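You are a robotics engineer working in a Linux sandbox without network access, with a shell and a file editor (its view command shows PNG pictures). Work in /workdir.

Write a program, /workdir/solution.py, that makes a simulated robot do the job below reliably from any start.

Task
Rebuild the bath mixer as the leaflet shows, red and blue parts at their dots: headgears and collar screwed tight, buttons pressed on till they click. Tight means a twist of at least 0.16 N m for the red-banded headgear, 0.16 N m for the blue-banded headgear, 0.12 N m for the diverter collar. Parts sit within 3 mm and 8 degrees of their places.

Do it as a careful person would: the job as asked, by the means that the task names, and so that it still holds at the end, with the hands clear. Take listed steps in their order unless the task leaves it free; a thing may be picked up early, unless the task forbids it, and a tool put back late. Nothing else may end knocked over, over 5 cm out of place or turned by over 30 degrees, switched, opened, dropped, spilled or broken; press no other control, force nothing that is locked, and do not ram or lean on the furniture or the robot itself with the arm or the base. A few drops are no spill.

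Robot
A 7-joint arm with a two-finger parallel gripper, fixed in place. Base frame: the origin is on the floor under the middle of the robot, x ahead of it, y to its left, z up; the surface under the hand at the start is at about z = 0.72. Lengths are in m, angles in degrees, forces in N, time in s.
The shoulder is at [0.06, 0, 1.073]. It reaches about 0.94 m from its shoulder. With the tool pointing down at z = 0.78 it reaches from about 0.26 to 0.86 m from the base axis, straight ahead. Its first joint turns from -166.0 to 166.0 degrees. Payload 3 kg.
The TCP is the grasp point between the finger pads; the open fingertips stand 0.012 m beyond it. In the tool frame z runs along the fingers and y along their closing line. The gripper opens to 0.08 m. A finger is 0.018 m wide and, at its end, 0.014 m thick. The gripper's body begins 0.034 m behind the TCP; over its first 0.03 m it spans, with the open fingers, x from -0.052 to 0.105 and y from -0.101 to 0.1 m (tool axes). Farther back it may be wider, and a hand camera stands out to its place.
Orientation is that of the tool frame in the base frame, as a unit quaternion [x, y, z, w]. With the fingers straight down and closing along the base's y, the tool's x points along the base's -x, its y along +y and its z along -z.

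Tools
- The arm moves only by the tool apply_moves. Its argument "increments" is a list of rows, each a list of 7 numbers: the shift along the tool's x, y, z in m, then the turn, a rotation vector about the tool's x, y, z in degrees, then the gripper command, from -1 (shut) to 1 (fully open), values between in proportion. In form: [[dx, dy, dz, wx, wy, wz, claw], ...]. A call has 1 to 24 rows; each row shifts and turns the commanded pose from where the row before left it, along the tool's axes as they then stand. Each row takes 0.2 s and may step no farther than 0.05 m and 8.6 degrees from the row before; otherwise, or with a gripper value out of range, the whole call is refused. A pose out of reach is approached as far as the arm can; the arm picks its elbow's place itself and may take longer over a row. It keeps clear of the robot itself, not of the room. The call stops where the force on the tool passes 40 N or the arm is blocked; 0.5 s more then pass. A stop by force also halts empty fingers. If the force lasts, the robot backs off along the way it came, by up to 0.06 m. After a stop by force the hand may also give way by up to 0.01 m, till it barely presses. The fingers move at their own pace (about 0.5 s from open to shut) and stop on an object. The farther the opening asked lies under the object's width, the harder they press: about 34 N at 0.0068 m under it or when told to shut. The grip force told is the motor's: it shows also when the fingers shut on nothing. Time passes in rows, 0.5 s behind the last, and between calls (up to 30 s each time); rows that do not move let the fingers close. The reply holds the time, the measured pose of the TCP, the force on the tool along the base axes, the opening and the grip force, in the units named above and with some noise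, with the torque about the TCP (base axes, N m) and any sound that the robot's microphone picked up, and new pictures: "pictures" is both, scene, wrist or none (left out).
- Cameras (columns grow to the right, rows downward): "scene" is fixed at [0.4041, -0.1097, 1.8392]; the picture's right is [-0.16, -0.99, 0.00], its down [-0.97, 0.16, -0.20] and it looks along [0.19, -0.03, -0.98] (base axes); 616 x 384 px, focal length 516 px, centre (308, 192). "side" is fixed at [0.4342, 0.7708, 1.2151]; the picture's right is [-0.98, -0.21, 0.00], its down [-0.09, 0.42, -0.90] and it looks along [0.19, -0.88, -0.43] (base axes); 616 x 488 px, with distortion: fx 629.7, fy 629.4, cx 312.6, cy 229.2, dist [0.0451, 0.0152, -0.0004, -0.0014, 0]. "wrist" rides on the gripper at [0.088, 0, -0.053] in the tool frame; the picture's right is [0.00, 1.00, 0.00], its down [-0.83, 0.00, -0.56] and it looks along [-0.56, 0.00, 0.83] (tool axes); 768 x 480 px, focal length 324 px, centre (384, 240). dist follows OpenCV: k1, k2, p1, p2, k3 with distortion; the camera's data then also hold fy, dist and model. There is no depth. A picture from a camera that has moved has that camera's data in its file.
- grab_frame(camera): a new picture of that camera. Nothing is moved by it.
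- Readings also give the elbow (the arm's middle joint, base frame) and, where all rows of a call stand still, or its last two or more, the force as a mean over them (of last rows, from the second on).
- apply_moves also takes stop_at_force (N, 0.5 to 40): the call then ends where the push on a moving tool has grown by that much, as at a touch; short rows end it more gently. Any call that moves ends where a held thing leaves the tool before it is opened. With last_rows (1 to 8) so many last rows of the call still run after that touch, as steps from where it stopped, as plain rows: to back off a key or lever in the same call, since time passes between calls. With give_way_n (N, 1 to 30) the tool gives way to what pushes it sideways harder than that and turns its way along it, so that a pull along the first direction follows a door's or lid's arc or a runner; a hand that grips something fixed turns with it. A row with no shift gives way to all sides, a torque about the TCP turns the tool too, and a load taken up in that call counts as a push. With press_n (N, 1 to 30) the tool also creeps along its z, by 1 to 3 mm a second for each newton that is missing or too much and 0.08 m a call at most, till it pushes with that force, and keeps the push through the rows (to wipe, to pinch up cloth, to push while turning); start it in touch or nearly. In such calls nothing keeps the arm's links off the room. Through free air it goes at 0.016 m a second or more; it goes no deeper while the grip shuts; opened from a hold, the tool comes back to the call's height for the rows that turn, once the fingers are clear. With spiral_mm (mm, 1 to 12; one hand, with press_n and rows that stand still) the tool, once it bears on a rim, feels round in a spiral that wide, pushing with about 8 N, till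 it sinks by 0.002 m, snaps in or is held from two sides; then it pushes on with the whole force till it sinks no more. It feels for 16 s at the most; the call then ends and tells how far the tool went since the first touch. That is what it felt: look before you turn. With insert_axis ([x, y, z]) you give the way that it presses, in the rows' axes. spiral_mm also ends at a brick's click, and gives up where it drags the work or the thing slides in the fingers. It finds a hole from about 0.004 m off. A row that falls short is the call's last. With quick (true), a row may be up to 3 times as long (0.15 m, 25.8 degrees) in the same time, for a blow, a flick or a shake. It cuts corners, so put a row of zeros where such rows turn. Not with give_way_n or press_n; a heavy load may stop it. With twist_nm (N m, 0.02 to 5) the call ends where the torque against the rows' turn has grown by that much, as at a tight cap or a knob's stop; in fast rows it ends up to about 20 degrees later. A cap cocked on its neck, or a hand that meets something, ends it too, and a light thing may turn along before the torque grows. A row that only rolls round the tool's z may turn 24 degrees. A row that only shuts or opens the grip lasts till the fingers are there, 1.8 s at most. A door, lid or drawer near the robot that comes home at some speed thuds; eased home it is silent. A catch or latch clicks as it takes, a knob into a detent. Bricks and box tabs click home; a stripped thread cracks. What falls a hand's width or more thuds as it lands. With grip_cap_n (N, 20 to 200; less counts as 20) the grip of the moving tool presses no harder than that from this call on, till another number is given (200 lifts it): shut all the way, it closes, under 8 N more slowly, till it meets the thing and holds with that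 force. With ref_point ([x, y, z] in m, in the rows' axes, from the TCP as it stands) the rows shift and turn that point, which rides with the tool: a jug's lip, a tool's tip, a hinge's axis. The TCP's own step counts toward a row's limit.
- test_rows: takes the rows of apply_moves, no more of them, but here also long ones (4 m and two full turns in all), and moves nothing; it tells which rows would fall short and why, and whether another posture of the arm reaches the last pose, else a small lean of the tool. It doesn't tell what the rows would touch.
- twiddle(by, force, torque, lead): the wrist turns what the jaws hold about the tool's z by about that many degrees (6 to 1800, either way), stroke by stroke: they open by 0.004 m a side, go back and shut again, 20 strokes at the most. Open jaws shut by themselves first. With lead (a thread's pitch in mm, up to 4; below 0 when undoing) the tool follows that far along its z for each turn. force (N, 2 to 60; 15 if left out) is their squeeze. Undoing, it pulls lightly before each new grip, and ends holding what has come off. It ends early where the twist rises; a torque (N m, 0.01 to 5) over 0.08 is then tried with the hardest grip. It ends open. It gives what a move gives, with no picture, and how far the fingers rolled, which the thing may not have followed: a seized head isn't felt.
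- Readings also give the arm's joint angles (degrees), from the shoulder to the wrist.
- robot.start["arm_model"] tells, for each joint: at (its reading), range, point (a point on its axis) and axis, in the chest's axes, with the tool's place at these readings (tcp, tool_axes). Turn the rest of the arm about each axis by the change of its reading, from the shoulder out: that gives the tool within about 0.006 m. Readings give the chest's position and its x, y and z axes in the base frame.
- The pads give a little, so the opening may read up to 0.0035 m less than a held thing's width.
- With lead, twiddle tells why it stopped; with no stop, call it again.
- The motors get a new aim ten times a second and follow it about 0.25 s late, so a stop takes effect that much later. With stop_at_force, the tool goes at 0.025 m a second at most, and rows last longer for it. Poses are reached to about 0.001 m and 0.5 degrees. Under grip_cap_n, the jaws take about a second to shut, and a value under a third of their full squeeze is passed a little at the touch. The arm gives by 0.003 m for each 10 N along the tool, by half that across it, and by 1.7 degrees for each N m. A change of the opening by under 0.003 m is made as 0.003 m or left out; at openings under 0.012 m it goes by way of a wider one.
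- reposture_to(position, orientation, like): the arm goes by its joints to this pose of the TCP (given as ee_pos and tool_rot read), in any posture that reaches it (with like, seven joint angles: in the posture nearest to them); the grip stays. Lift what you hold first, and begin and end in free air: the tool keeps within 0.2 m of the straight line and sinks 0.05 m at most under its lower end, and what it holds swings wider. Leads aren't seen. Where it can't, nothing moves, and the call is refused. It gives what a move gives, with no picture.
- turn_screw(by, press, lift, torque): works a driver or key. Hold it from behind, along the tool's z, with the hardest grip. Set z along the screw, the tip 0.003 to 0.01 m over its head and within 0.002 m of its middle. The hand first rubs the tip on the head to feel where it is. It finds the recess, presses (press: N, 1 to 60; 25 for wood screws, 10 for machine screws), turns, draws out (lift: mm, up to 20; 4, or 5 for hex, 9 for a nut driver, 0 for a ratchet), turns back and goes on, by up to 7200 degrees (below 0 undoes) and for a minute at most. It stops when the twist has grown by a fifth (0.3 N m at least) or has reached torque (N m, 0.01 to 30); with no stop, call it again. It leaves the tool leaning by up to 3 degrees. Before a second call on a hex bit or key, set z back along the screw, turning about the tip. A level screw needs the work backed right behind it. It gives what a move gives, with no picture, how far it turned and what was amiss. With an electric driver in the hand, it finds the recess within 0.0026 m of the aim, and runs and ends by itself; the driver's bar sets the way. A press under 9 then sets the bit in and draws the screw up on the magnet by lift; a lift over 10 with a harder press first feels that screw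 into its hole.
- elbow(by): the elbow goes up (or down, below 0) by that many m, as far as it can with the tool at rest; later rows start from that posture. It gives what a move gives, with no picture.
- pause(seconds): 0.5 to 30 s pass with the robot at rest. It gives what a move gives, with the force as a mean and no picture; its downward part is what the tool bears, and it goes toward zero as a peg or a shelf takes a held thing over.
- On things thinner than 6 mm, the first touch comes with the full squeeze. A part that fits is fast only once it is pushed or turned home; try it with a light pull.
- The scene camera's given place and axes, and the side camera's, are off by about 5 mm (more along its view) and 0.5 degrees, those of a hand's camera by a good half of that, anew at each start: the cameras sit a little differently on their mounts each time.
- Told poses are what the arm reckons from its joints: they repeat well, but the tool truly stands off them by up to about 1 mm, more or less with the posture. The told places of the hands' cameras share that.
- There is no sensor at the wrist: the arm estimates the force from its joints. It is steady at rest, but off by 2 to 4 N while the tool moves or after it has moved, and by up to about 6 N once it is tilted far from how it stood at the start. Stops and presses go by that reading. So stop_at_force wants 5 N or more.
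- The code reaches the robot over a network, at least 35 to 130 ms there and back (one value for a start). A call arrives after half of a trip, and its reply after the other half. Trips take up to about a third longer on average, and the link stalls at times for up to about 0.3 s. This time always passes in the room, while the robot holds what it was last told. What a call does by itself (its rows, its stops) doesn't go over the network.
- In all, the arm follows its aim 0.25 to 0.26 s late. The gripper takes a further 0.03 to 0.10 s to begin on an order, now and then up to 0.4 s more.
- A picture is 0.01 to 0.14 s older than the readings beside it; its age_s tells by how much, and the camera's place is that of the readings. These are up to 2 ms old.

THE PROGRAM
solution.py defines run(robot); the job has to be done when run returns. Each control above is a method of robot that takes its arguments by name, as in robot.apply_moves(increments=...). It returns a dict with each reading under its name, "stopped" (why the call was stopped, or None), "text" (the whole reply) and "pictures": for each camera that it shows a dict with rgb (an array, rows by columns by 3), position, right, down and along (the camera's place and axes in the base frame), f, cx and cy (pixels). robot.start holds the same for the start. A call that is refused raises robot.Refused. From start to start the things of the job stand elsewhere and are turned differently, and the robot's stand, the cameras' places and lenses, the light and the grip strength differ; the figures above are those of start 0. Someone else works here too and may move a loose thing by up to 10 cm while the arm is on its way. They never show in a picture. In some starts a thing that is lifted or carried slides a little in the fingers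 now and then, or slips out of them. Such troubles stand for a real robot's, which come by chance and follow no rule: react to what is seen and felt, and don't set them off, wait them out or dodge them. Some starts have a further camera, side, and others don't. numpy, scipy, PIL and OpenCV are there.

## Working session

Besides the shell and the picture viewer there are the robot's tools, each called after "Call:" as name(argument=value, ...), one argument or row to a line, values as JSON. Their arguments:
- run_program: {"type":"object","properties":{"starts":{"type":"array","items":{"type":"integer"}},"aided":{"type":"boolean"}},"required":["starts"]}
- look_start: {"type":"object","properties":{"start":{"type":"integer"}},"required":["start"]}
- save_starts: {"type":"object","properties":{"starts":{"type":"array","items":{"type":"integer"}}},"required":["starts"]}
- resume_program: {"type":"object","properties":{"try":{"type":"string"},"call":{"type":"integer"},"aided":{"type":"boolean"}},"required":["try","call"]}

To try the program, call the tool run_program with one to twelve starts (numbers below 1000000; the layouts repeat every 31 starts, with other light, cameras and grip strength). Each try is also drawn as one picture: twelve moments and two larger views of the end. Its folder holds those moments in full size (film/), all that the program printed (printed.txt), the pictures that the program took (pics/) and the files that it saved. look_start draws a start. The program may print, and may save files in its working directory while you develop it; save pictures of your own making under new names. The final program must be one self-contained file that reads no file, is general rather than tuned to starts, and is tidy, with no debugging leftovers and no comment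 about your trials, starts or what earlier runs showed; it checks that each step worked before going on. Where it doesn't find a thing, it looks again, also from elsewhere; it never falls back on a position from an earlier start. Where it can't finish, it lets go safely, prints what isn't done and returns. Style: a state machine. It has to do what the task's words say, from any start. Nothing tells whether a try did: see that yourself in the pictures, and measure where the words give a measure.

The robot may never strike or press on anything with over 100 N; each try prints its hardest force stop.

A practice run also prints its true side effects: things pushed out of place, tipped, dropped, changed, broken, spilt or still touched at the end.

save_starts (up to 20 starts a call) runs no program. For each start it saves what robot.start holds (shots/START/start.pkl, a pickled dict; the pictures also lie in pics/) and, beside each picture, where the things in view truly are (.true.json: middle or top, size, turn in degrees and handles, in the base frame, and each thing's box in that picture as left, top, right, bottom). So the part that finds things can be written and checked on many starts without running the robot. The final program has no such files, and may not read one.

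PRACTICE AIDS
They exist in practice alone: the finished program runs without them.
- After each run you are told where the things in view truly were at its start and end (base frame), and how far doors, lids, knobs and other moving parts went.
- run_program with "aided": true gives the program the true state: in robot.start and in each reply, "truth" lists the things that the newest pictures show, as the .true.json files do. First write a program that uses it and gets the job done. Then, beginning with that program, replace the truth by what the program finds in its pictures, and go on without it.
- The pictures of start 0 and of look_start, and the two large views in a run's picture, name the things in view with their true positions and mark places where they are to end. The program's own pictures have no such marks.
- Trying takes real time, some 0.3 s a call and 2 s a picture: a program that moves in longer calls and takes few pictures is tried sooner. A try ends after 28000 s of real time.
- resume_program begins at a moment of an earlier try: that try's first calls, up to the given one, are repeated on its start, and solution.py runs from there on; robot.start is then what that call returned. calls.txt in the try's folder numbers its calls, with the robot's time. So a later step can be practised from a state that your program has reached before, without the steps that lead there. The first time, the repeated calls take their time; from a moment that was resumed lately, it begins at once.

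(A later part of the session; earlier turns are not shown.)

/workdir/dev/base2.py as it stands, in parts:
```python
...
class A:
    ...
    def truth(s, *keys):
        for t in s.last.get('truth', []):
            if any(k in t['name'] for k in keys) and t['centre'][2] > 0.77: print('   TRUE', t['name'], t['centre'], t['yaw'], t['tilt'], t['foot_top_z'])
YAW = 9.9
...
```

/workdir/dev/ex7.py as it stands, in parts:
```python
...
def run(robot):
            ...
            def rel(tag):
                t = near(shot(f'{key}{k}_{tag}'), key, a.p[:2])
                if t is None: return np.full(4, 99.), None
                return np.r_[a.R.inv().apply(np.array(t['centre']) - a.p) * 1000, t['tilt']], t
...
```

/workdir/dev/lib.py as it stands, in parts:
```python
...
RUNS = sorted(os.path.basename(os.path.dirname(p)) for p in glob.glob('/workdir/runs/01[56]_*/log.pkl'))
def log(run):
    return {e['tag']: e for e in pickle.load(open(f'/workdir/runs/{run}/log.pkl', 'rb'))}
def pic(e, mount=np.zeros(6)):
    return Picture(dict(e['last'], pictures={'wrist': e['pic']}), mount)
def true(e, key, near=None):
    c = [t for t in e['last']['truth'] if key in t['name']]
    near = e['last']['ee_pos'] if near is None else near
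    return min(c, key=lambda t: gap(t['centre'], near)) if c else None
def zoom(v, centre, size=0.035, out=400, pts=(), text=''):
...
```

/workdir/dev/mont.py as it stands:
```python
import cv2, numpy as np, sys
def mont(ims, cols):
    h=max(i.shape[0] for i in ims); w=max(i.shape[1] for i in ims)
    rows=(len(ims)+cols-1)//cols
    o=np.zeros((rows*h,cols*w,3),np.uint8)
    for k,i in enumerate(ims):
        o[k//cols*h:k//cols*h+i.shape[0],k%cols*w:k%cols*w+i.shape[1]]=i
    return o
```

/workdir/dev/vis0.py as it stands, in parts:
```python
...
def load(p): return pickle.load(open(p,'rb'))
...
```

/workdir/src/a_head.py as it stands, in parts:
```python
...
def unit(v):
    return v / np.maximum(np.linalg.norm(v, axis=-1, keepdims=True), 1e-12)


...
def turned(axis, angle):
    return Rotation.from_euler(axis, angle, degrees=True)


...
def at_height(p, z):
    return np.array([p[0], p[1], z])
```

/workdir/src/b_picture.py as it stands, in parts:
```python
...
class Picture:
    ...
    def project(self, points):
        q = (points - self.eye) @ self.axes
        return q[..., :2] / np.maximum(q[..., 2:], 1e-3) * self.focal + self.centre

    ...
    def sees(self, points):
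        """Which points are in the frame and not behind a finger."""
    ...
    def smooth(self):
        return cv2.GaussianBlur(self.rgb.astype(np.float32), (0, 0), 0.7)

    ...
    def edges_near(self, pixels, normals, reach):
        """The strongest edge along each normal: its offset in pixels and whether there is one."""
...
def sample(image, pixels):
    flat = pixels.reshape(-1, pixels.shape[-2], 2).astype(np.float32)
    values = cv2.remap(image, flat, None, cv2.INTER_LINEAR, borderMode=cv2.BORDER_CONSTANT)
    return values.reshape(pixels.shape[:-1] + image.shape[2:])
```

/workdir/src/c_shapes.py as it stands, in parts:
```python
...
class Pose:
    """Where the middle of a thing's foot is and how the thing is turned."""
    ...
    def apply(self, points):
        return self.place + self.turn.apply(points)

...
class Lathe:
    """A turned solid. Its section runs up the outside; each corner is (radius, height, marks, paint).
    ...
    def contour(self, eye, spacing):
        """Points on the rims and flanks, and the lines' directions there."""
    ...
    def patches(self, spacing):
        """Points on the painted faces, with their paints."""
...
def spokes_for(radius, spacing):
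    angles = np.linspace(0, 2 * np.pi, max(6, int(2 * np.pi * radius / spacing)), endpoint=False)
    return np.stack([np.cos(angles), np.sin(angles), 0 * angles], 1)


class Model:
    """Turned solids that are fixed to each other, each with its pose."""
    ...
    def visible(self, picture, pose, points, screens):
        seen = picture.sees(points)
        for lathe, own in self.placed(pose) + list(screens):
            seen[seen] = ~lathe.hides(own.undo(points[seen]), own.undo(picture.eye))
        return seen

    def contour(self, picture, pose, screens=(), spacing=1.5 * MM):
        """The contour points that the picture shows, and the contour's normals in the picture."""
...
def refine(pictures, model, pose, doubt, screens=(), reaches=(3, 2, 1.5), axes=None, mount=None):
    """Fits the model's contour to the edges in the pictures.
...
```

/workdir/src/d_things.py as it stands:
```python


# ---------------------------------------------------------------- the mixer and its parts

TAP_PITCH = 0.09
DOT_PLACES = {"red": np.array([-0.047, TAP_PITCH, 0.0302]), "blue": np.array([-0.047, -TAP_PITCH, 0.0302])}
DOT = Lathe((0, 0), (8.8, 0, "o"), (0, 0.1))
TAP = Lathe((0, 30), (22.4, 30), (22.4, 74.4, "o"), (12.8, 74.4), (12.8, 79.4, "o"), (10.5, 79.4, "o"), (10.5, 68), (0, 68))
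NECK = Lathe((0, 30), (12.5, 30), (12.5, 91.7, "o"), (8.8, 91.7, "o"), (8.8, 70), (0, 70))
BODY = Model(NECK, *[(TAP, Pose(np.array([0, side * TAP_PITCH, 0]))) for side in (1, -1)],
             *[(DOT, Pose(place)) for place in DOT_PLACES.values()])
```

View /workdir/tmp/m1.png

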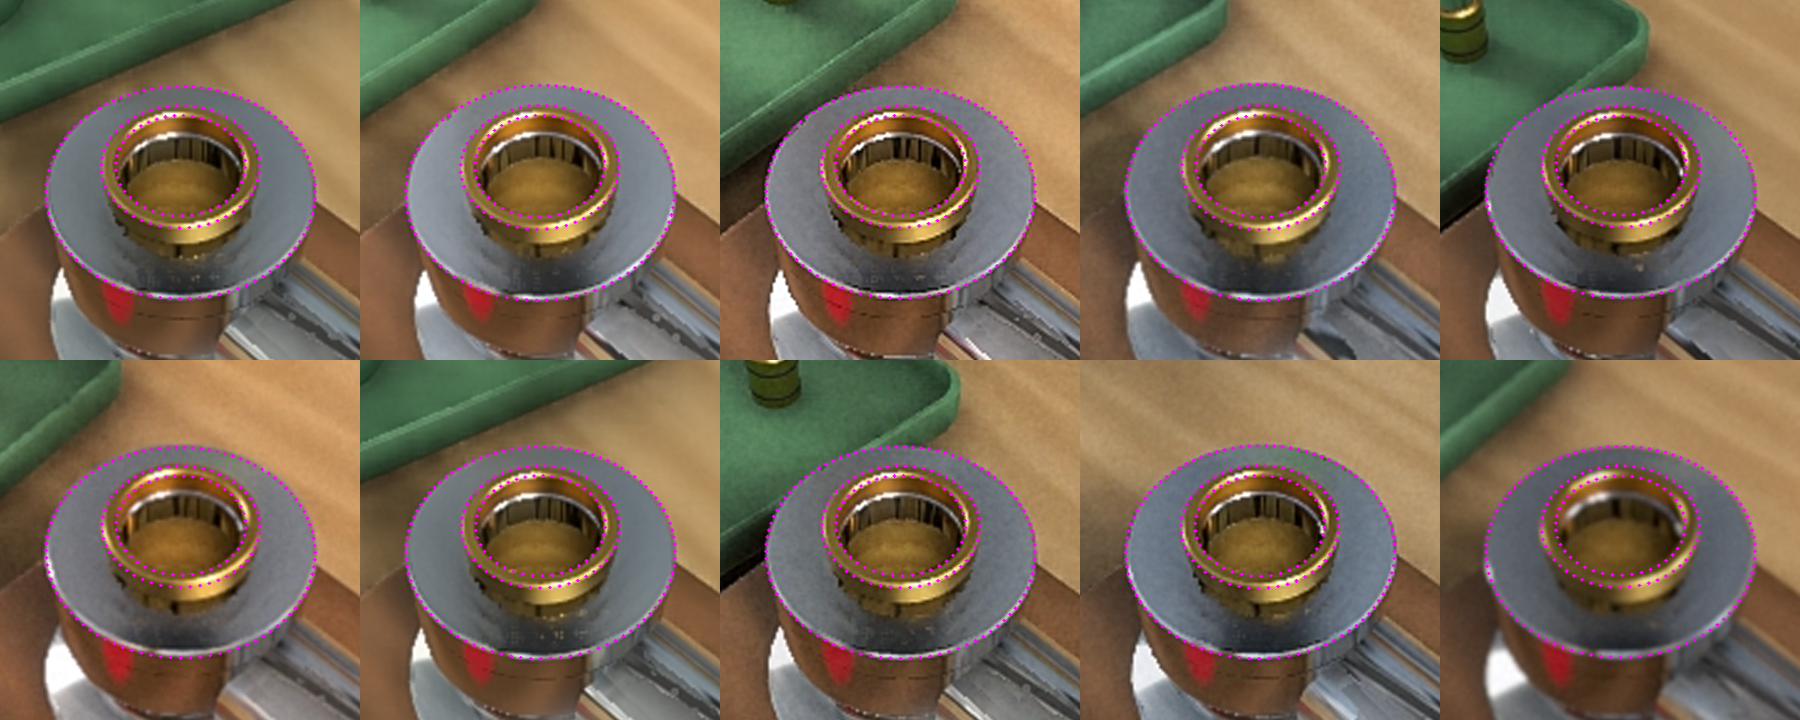

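```bash
cd /workdir && cat >> src/d_things.py <<'E'

PISTON = Lathe((0, 0), (7.8, 0, "o|", "brass"), (7.8, 19, "o"), (5.8, 19, "|"), (5.8, 37, "o|", "white"),
               (5.8, 46, "o", "white"), (0, 46))
COLLAR = Lathe((12.5, 0), (16, 0, "o|"), (16, 11), (14, 14, "o", "grey"), (6.6, 14, "o"), (6.6, 11), (12.5, 11))
JUMPER = Lathe((0, 0), (9.3, 0, "o|"), (9.3, 7, "o", "brass"), (4.7, 7, "|", "brass"), (4.7, 27, "o", "brass"), (0, 27))
RING = Lathe((13.5, 0, "o"), (17.7, 0, "o|", "orange"), (17.7, 5, "o", "orange"), (13.5, 5, "o"))
HEADGEAR = Lathe((0, 0), (10, 0), (10, 4), (16.5, 4, "o|"), (16.5, 6, "o", "brass"), (12.5, 6, "", "brass"), (12.5, 20),
                 (9, 20, "o|", "own"), (9, 31, "o", "own"), (4.3, 31, "|", "brass"), (4.3, 60, "o"), (0, 60))
SHROUD = Lathe((20.5, 0), (22, 0, "o|"), (22, 22, "o|"), (12, 34, "|"), (12, 37, "o", "grey"), (5, 37, "o"), (5, 33), (20.5, 20))
HUB = Lathe((5, 0), (10.5, 0, "o|"), (10.5, 16, "o", "grey"), (5, 16, "o"))
ARM = Lathe((0, 10), (4, 10, "|"), (3.2, 22), (5, 24, "|"), (5, 28), (3, 29.5), (0, 29.5))
BUTTON = Lathe((0, 0), (9.7, 0, "o|", "own"), (9.7, 10, "o", "own"), (0, 12))
MODELS = dict(piston=Model(PISTON), collar=Model(COLLAR), jumper=Model(JUMPER), ring=Model(RING), headgear=Model(HEADGEAR), shroud=Model(SHROUD), button=Model(BUTTON),
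              handle=Model(HUB, *[(ARM, Pose(0.008 * UP, turned("z", a) * turned("y", 90))) for a in (0, 90, 180, 270)]))
E
cat > dev/pm.py <<'E'
from lib import *
CAL=pickle.load(open('tmp/cal.pkl','rb'))
r=sys.argv[1]; L=log(r); m=CAL[r][0]
A=[];B=[]
for key,k in [('piston',1),('collar',-1),('jumper',1),('ring',1),('headgear',1),('shroud',1),('handle',1),('button',1)]:
    M=MODELS[key]
    Vs=[pic(L[f'{key}{k}_v{d}'],m) for d in(-40,40)]; t=true(L[f'{key}{k}_v40'],key)
    p0=Pose(at_height(t['centre'],0.732 if key=='ring' else 0.724),turned('z',t['yaw']))
    p=refine(Vs,M,p0,[.003,.003,.0005,0,0,5*(key=='handle')])
    A.append(zoom(Vs[1],t['centre'],max(t['size'])*0.55+0.004,out=450,text=key,pts=[(M.contour(Vs[1],p,spacing=.002)[0],(255,0,255))]))
    e=L[f'{key}{k}_lift']; v=pic(e,m); t=true(e,key); g=pic(L[f'{key}{k}_grip'],m)
    q=Pose(p.place+v.tcp-g.tcp,p.turn); q2=refine([v],M,q,[.0005,.003,.0005,0,0,0],axes=v.tool)
    print(key,np.round((p.place-p0.place)*1000,1),np.round(v.tool.inv().apply(q2.place-q.place)*1000,1))
    B.append(zoom(v,t['centre'],max(t['size'])*0.6+0.004,out=450,text=key,pts=[(M.contour(v,q2,spacing=.002)[0],(255,0,255))]))
cv2.imwrite('tmp/m1.png',mont(A[:4]+B[:4]+A[4:]+B[4:],4))
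E
python3 dev/pm.py 015_start3
```

```text
piston [-0.5 -0.4 -0.3] [-0.1  0.1 -0.4]
collar [-0.7 -0.3 -0.4] [-0.2 -1.1  0.1]
jumper [-0.5 -0.4 -0.9] [-0.3 -0.2 -0.7]
ring [-0.5 -0.4 -1.2] [-0.3 -1.2 -0.1]
headgear [-0.3 -0.4 -0.7] [ 0.3 -0.3  0.1]
shroud [-0.4  0.  -0.5] [-0.3 -0.5  0. ]
handle [-0.9  0.1 -1.2] [-0.1  0.1 -0.1]
button [-0.7  0.5 -0. ] [-0.1  0.3 -0.2]
```

View /workdir/tmp/m1.png

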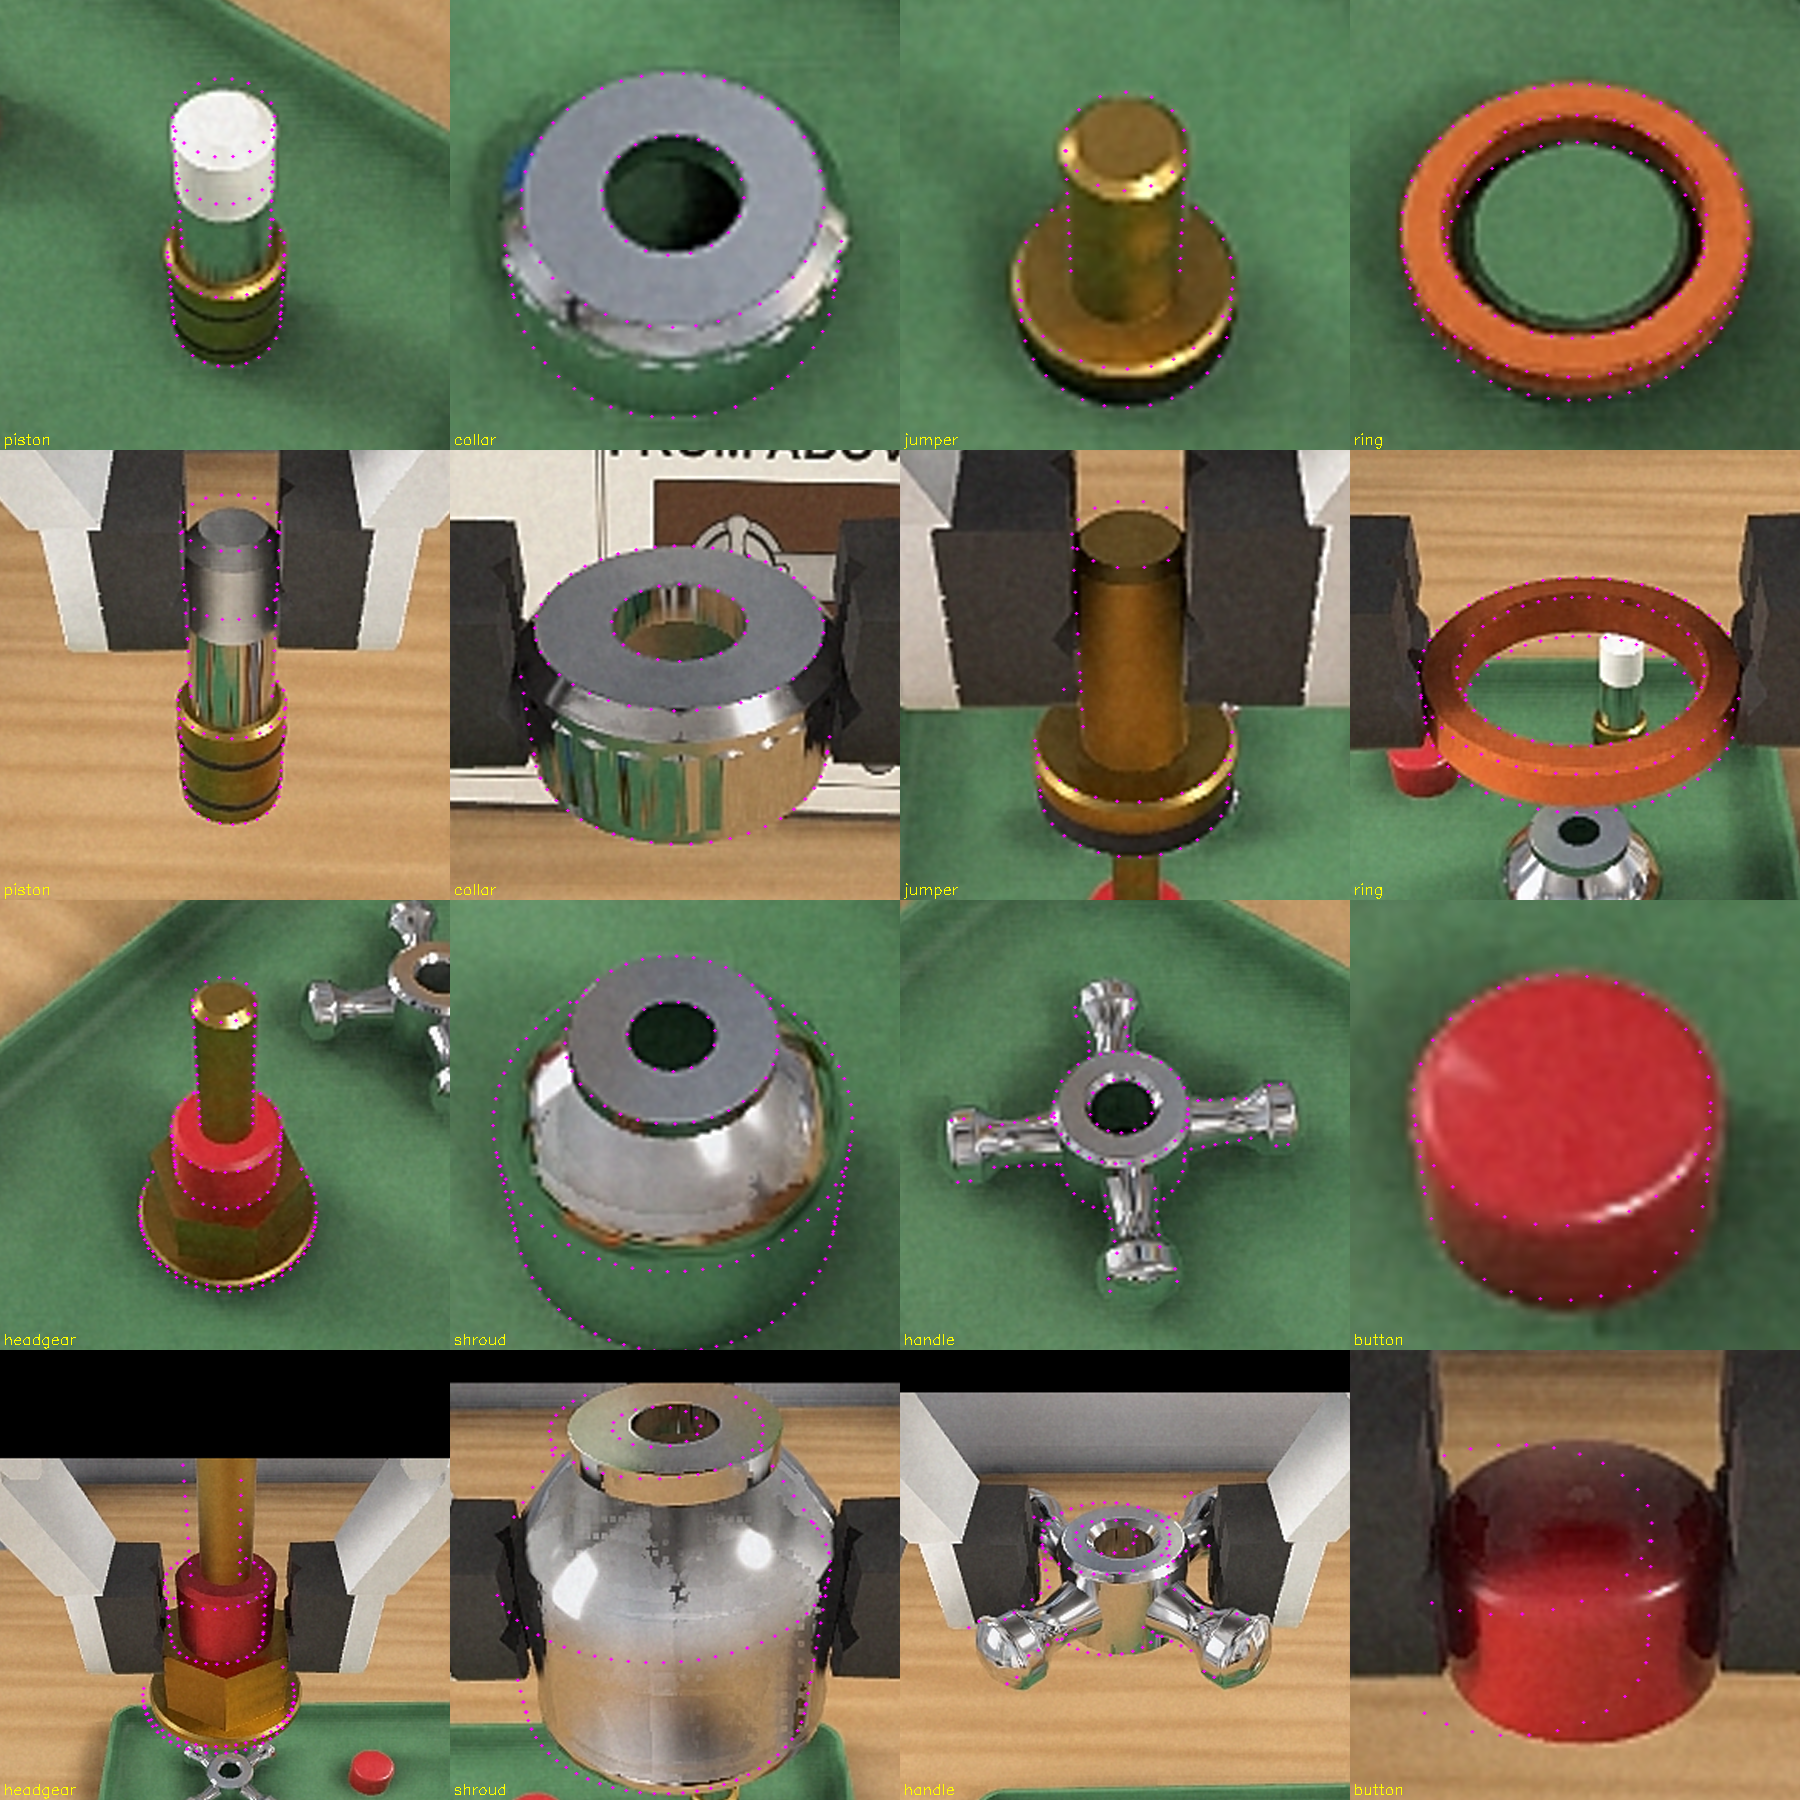

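```bash
cd /workdir && python3 - <<'E'
s=open('src/d_things.py').read()
i=s.index('PISTON = ')
j=s.index('MODELS = ')
s=s[:i]+'''PISTON = Lathe((0, 0), (7.8, 0.5, "o|", "brass"), (7.8, 18, "o"), (6.5, 19), (5.6, 19, "|"), (5.6, 35, "o|", "white"),
               (5.6, 44, "", "white"), (4, 46, "o", "white"), (0, 46))
COLLAR = Lathe((12.5, 0), (16, 0, "o|"), (16, 10), (15.7, 11.5, "o"), (14, 14, "o", "grey"), (6.6, 14, "o"), (6.6, 11), (12.5, 11))
JUMPER = Lathe((0, 0), (9.2, 0, "o|"), (9.2, 3, "o|"), (9.2, 6, "o"), (8.2, 7, "", "brass"), (4.6, 7, "|", "brass"), (4.6, 25.8, "o"), (3.5, 27, "o", "brass"), (0, 27))
RING = Lathe((13.7, 0, "o"), (17.7, 0, "o|", "orange"), (17.7, 5, "o", "orange"), (13.7, 5, "o"))
HEADGEAR = Lathe((0, 0), (10, 0), (10, 4), (16.5, 4.5, "o|"), (16.5, 6, "", "brass"), (12.5, 6, "", "brass"), (12.5, 20),
                 (9, 20, "o|", "own"), (9, 30, "o"), (8, 31, "", "own"), (4.3, 31, "o|", "brass"), (4.3, 59, "o"), (3.3, 60, "o"), (0, 60))
SHROUD = Lathe((20.5, 0), (22, 0, "o|"), (22, 18, "|"), (20, 25, "|"), (16, 31), (12, 33.5, "o|"), (12, 37, "o", "grey"), (5, 37, "o"), (5, 33), (20.5, 18))
HUB = Lathe((5, 0), (10.5, 0, "o|"), (10.5, 15, "o"), (9.5, 16, "o", "grey"), (6, 16, "o"), (4.8, 15, "o"))
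ARM = Lathe((0, 10), (4, 10, "|"), (3.2, 19, "|"), (5, 24, "|"), (5, 28), (3, 29.5), (0, 29.5))
BUTTON = Lathe((0, 0), (9.9, 0, "o|", "own"), (9.9, 10, "o", "own"), (8, 11.5, "", "own"), (0, 12))
'''+s[j:]
open('src/d_things.py','w').write(s)
E
cat > dev/prof.py <<'E'
from lib import *
CAL=pickle.load(open('tmp/cal.pkl','rb'))
KEYS=sys.argv[1:] or list(MODELS)
obs={k:[] for k in KEYS}
for r in ['015_start11','015_start5','015_start7','015_start2','016_start20','016_start26','016_start28']:
    L=log(r); m=CAL[r][0]
    for key in KEYS:
        for k in(1,-1):
            M=MODELS[key]; tags=[t for t in L if t.startswith(f'{key}{k}_v')]
            if not tags: continue
            t=true(L[tags[-1]],key)
            if t is None or t['tilt']>3: continue
            Vs=[pic(L[g],m) for g in tags]
            p=refine(Vs,M,Pose(at_height(t['centre'],0.732 if key=='ring' else 0.724),turned('z',t['yaw'])),[.003,.003,0,0,0,5*(key=='handle')])
            inst=[(v,p) for v in Vs] if len(Vs)>1 else []
            views=[(v,p) for v in Vs]
            if f'{key}{k}_grip' in L:
                g=pic(L[f'{key}{k}_grip'],m); loc=g.tool.inv().apply(p.place-g.tcp); loc[1]=0
                if key=='handle' and g.opening<0.028: continue
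                for tag in('grip','lift','hover'):
                    if f'{key}{k}_{tag}' not in L: continue
                    v=pic(L[f'{key}{k}_{tag}'],m); tt=true(L[f'{key}{k}_{tag}'],key)
                    q=Pose(v.tcp+v.tool.apply(loc),v.tool*g.tool.inv()*p.turn)
                    if tt and abs(tt['foot_top_z'][0]-q.place[2])<0.0015: views.append((v,refine([v],M,q,[.0003,.001,.0003,0.5,1,0],axes=v.tool)))
            obs[key]+=[(v,q) for v,q in views]
    for key in KEYS:
        for v,q in obs[key]: v.__dict__.pop('smooth',None)
for key in KEYS:
    M=MODELS[key]; la=M.pieces[0][0]; print(key,len(obs[key]))
    for (r0,z0,mk,_) in la.corners:
        if 'o' not in mk: continue
        x=np.array([r0,z0])
        for it,reach in enumerate((2.5,2,1.5)):
            D=[]; tot=0
            for v,p in obs[key]:
                sp=spokes_for(r0,0.0015); sp=sp[M.visible(v,p,p.apply(r0*sp+z0*UP),())]
                if not len(sp): continue
                P=p.apply(x[0]*sp+x[1]*UP); uv=v.project(P); al=unit(v.project(P+1e-4*p.turn.apply(np.cross(UP,sp)))-uv); n=al[:,::-1]*[-1,1]
                off,ok=v.edges_near(uv,n,reach); tot+=len(sp)
                J=np.stack([((v.project(P+1e-4*p.turn.apply(d))-uv)*n).sum(1)/1e-4 for d in(sp,np.tile(UP,(len(sp),1)))],1)
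                D.append(np.c_[J,off][ok])
            D=np.vstack(D); s=least_squares(lambda d:D[:,:2]@d*1e-3-D[:,2],[0,0],loss='cauchy',f_scale=0.4); x=x+s.x*1e-3
        print('  ',round(r0*1000,1),round(z0*1000,1),'->',np.round(x*1000,2),'n',tot,'good %.2f'%(np.sum(abs(s.fun)<0.5)/tot),'med %.2f'%np.median(abs(s.fun)))
    for v,q in obs[key]: v.__dict__.pop('smooth',None)
    obs[key]=None
E
python3 dev/prof.py piston collar jumper ring; python3 dev/prof.py headgear shroud handle button
```

```text
piston 29
   7.8 0.5 -> [7.99 0.84] n 499 good 0.75 med 0.26
   7.8 18.0 -> [ 7.99 18.86] n 683 good 0.63 med 0.36
   5.6 35.0 -> [ 6.13 33.89] n 373 good 0.57 med 0.40
   4.0 46.0 -> [ 3.98 45.93] n 464 good 0.54 med 0.29
collar 20
   16.0 0.0 -> [15.89 -0.19] n 648 good 0.61 med 0.25
   15.7 11.5 -> [15.79 11.61] n 1069 good 0.47 med 0.42
   14.0 14.0 -> [14.03 13.97] n 1160 good 0.79 med 0.23
   6.6 14.0 -> [ 6.37 13.96] n 540 good 0.86 med 0.20
jumper 58
   9.2 0.0 -> [9.42 0.43] n 1112 good 0.59 med 0.36
   9.2 3.0 -> [8.92 2.81] n 1112 good 0.40 med 0.51
   9.2 6.0 -> [9.64 5.92] n 1506 good 0.54 med 0.42
   4.6 25.8 -> [ 4.89 25.71] n 936 good 0.44 med 0.48
   3.5 27.0 -> [ 4.01 26.72] n 812 good 0.49 med 0.46
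ring 58
   13.7 0.0 -> [13.26  0.42] n 1679 good 0.44 med 0.41
   17.7 0.0 -> [17.5  -0.03] n 1933 good 0.48 med 0.46
   17.7 5.0 -> [17.63  4.55] n 4061 good 0.50 med 0.45
   13.7 5.0 -> [13.19  4.44] n 3306 good 0.52 med 0.37
headgear 55
   16.5 4.5 -> [16.4   4.69] n 1895 good 0.45 med 0.51
   9.0 20.0 -> [ 9.03 19.93] n 1056 good 0.60 med 0.31
   9.0 30.0 -> [ 9.09 30.13] n 1683 good 0.43 med 0.44
   4.3 31.0 -> [ 4.22 30.96] n 554 good 0.51 med 0.33
   4.3 59.0 -> [ 4.51 58.37] n 396 good 0.69 med 0.32
   3.3 60.0 -> [ 3.29 59.78] n 286 good 0.62 med 0.36
shroud 56
   22.0 0.0 -> [22.1   0.07] n 2326 good 0.63 med 0.24
   12.0 33.5 -> [11.87 33.88] n 1404 good 0.71 med 0.27
   12.0 37.0 -> [12.02 36.99] n 2482 good 0.74 med 0.23
   5.0 37.0 -> [ 4.93 36.97] n 1091 good 0.85 med 0.21
handle 30
   10.5 0.0 -> [11.12  1.38] n 461 good 0.36 med 0.34
   10.5 15.0 -> [10.88 15.01] n 1290 good 0.39 med 0.52
   9.5 16.0 -> [ 9.98 15.81] n 1170 good 0.42 med 0.43
   6.0 16.0 -> [ 5.77 16.04] n 750 good 0.41 med 0.35
   4.8 15.0 -> [ 4.92 14.77] n 600 good 0.52 med 0.33
button 55
   9.9 0.0 -> [10.2   0.23] n 1092 good 0.76 med 0.24
   9.9 10.0 -> [ 9.95 10.18] n 2022 good 0.47 med 0.40
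```

```bash
cd /workdir && python3 - <<'E'
s=open('src/d_things.py').read()
i=s.index('PISTON = ')
j=s.index('MODELS = ')
s=s[:i]+'''PISTON = Lathe((0, 0), (8, 0.8, "o|", "brass"), (8, 18.8, "o"), (6.5, 20), (5.5, 20, "|"), (5.5, 34), (6, 34, "o|", "white"),
               (6, 44, "", "white"), (4, 46, "o", "white"), (0, 46))
COLLAR = Lathe((12.5, 0), (16, 0, "o|"), (16, 10), (15.8, 11.6, "o"), (14, 14, "o", "grey"), (6.4, 14, "o"), (6.4, 11),
               (12.5, 11))
JUMPER = Lathe((0, 0), (9.4, 0.4, "o|"), (9.5, 6, "o"), (8.2, 7, "", "brass"), (4.7, 7, "|", "brass"), (4.8, 25.8, "o"),
               (3.8, 26.9, "", "brass"), (0, 27))
RING = Lathe((13.3, 0, "o"), (17.5, 0, "o|", "orange"), (17.6, 4.5, "o", "orange"), (13.2, 4.5, "o"))
HEADGEAR = Lathe((0, 0), (10, 0), (10, 4), (16.4, 4.7, "o|"), (16.4, 6, "", "brass"), (12.5, 6, "", "brass"), (12.5, 20),
                 (9, 20, "o|", "own"), (9.1, 30.1, "o"), (8, 31, "", "own"), (4.3, 31, "o|", "brass"), (4.5, 58.5, "o"),
                 (3.3, 59.8, "o"), (0, 60))
SHROUD = Lathe((20.5, 0), (22.1, 0, "o|"), (22, 18, "|"), (20, 25, "|"), (16, 31), (11.9, 33.9, "o|"), (12, 37, "o", "grey"),
               (4.9, 37, "o"), (4.9, 33), (20.5, 18))
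HUB = Lathe((4.9, 0), (11, 1, "o|"), (10.9, 15, "o"), (10, 15.9, "o", "grey"), (5.8, 16, "o"), (4.9, 14.8, "o"))
ARM = Lathe((0, 10), (4, 10, "|"), (3.2, 19, "|"), (5, 24, "|"), (5, 28), (3, 29.5), (0, 29.5))
BUTTON = Lathe((0, 0), (10.2, 0.2, "o|", "own"), (10, 10.2, "o", "own"), (8, 11.5, "", "own"), (0, 12))
'''+s[j:]
open('src/d_things.py','w').write(s)
E
cat > dev/col2.py <<'E'
from lib import *
CAL=pickle.load(open('tmp/cal.pkl','rb'))
S={}
for r in RUNS:
    L=log(r); m=CAL[r][0]
    for tag in L:
        if not(tag.startswith('tray') or '_v' in tag): continue
        v=pic(L[tag],m); T=np.dstack([*v.tint,v.smooth.mean(2)])
        for t in L[tag]['last']['truth']:
            key=[k for k in MODELS if k in t['name']]
            if 'tray' in t['name']:
                P=np.array(t['centre'])+turned('z',t['yaw']).apply(np.random.uniform(-.1,.1,(100,3))*[1,1,0]); P[:,2]=.724; P=P[v.sees(P)]
                if len(P)>50: S.setdefault(('tray',''),[]).append(np.median(sample(T,v.project(P)),0))
                P=np.array(t['centre'])+turned('z',t['yaw']).apply(np.random.uniform(-.1,.1,(100,3))*[1,.2,0]-[0,.14,0]); P[:,2]=.72; P=P[v.sees(P)]
                if len(P)>50: S.setdefault(('table',''),[]).append(np.median(sample(T,v.project(P)),0))
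            if not key or t['tilt']>3 or gap(t['centre'],v.eye)>.2: continue
            M=MODELS[key[0]]; p=Pose(at_height(t['centre'],t['foot_top_z'][0]))
            D={}
            for paint,P in M.pieces[0][0].patches(.003):
                P=p.apply(P); P=P[M.visible(v,p,P,())]
                if len(P): D.setdefault(paint if paint!='own' else 'red' if 'red' in t['name'] else 'blue',[]).append(sample(T,v.project(P)))
            for paint,x in D.items():
                if len(np.vstack(x))>12: S.setdefault((key[0],paint),[]).append(np.median(np.vstack(x),0))
for k,x in sorted(S.items()):
    x=np.array(x); q=np.percentile(x,[2,50,98],axis=0); print(k,len(x),'u',q[:,0].round(2),'v',q[:,1].round(2),'L',q[:,2].round())
E
python3 dev/col2.py
```

```text
('button', 'blue') 128 u [-0.63 -0.51 -0.37] v [0.2  0.29 0.38] L [100. 133. 160.]
('button', 'red') 128 u [0.7  0.9  1.05] v [-0.18 -0.08  0.01] L [ 85. 106. 131.]
('collar', 'grey') 107 u [-0.05  0.    0.07] v [-0.09 -0.03  0.05] L [131. 158. 254.]
('handle', 'grey') 224 u [-0.09 -0.02  0.19] v [-0.3   0.01  0.1 ] L [ 92. 142. 184.]
('headgear', 'blue') 156 u [-0.66 -0.51 -0.08] v [0.05 0.35 0.44] L [ 66.  95. 131.]
('headgear', 'brass') 319 u [0.04 0.18 0.34] v [-1.11 -0.89 -0.66] L [50. 65. 91.]
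('headgear', 'red') 143 u [0.67 1.13 1.34] v [-0.45 -0.14  0.01] L [ 57.  82. 111.]
('jumper', 'brass') 229 u [0.03 0.17 0.29] v [-1.02 -0.82 -0.71] L [56. 73. 99.]
('piston', 'brass') 112 u [-0.27 -0.22 -0.14] v [-0.84 -0.66 -0.51] L [43. 52. 67.]
('piston', 'white') 103 u [-0.06 -0.01  0.04] v [-0.12 -0.06 -0.01] L [168. 206. 245.]
('ring', 'orange') 254 u [0.34 0.55 0.68] v [-0.67 -0.55 -0.45] L [ 82. 132. 160.]
('shroud', 'grey') 323 u [-0.09  0.    0.14] v [-0.21 -0.02  0.08] L [ 93. 146. 254.]
('table', '') 109 u [0.13 0.19 0.26] v [-0.41 -0.32 -0.19] L [135. 162. 212.]
('tray', '') 352 u [-0.42 -0.37 -0.24] v [-0.4  -0.32 -0.22] L [ 86. 109. 141.]
```

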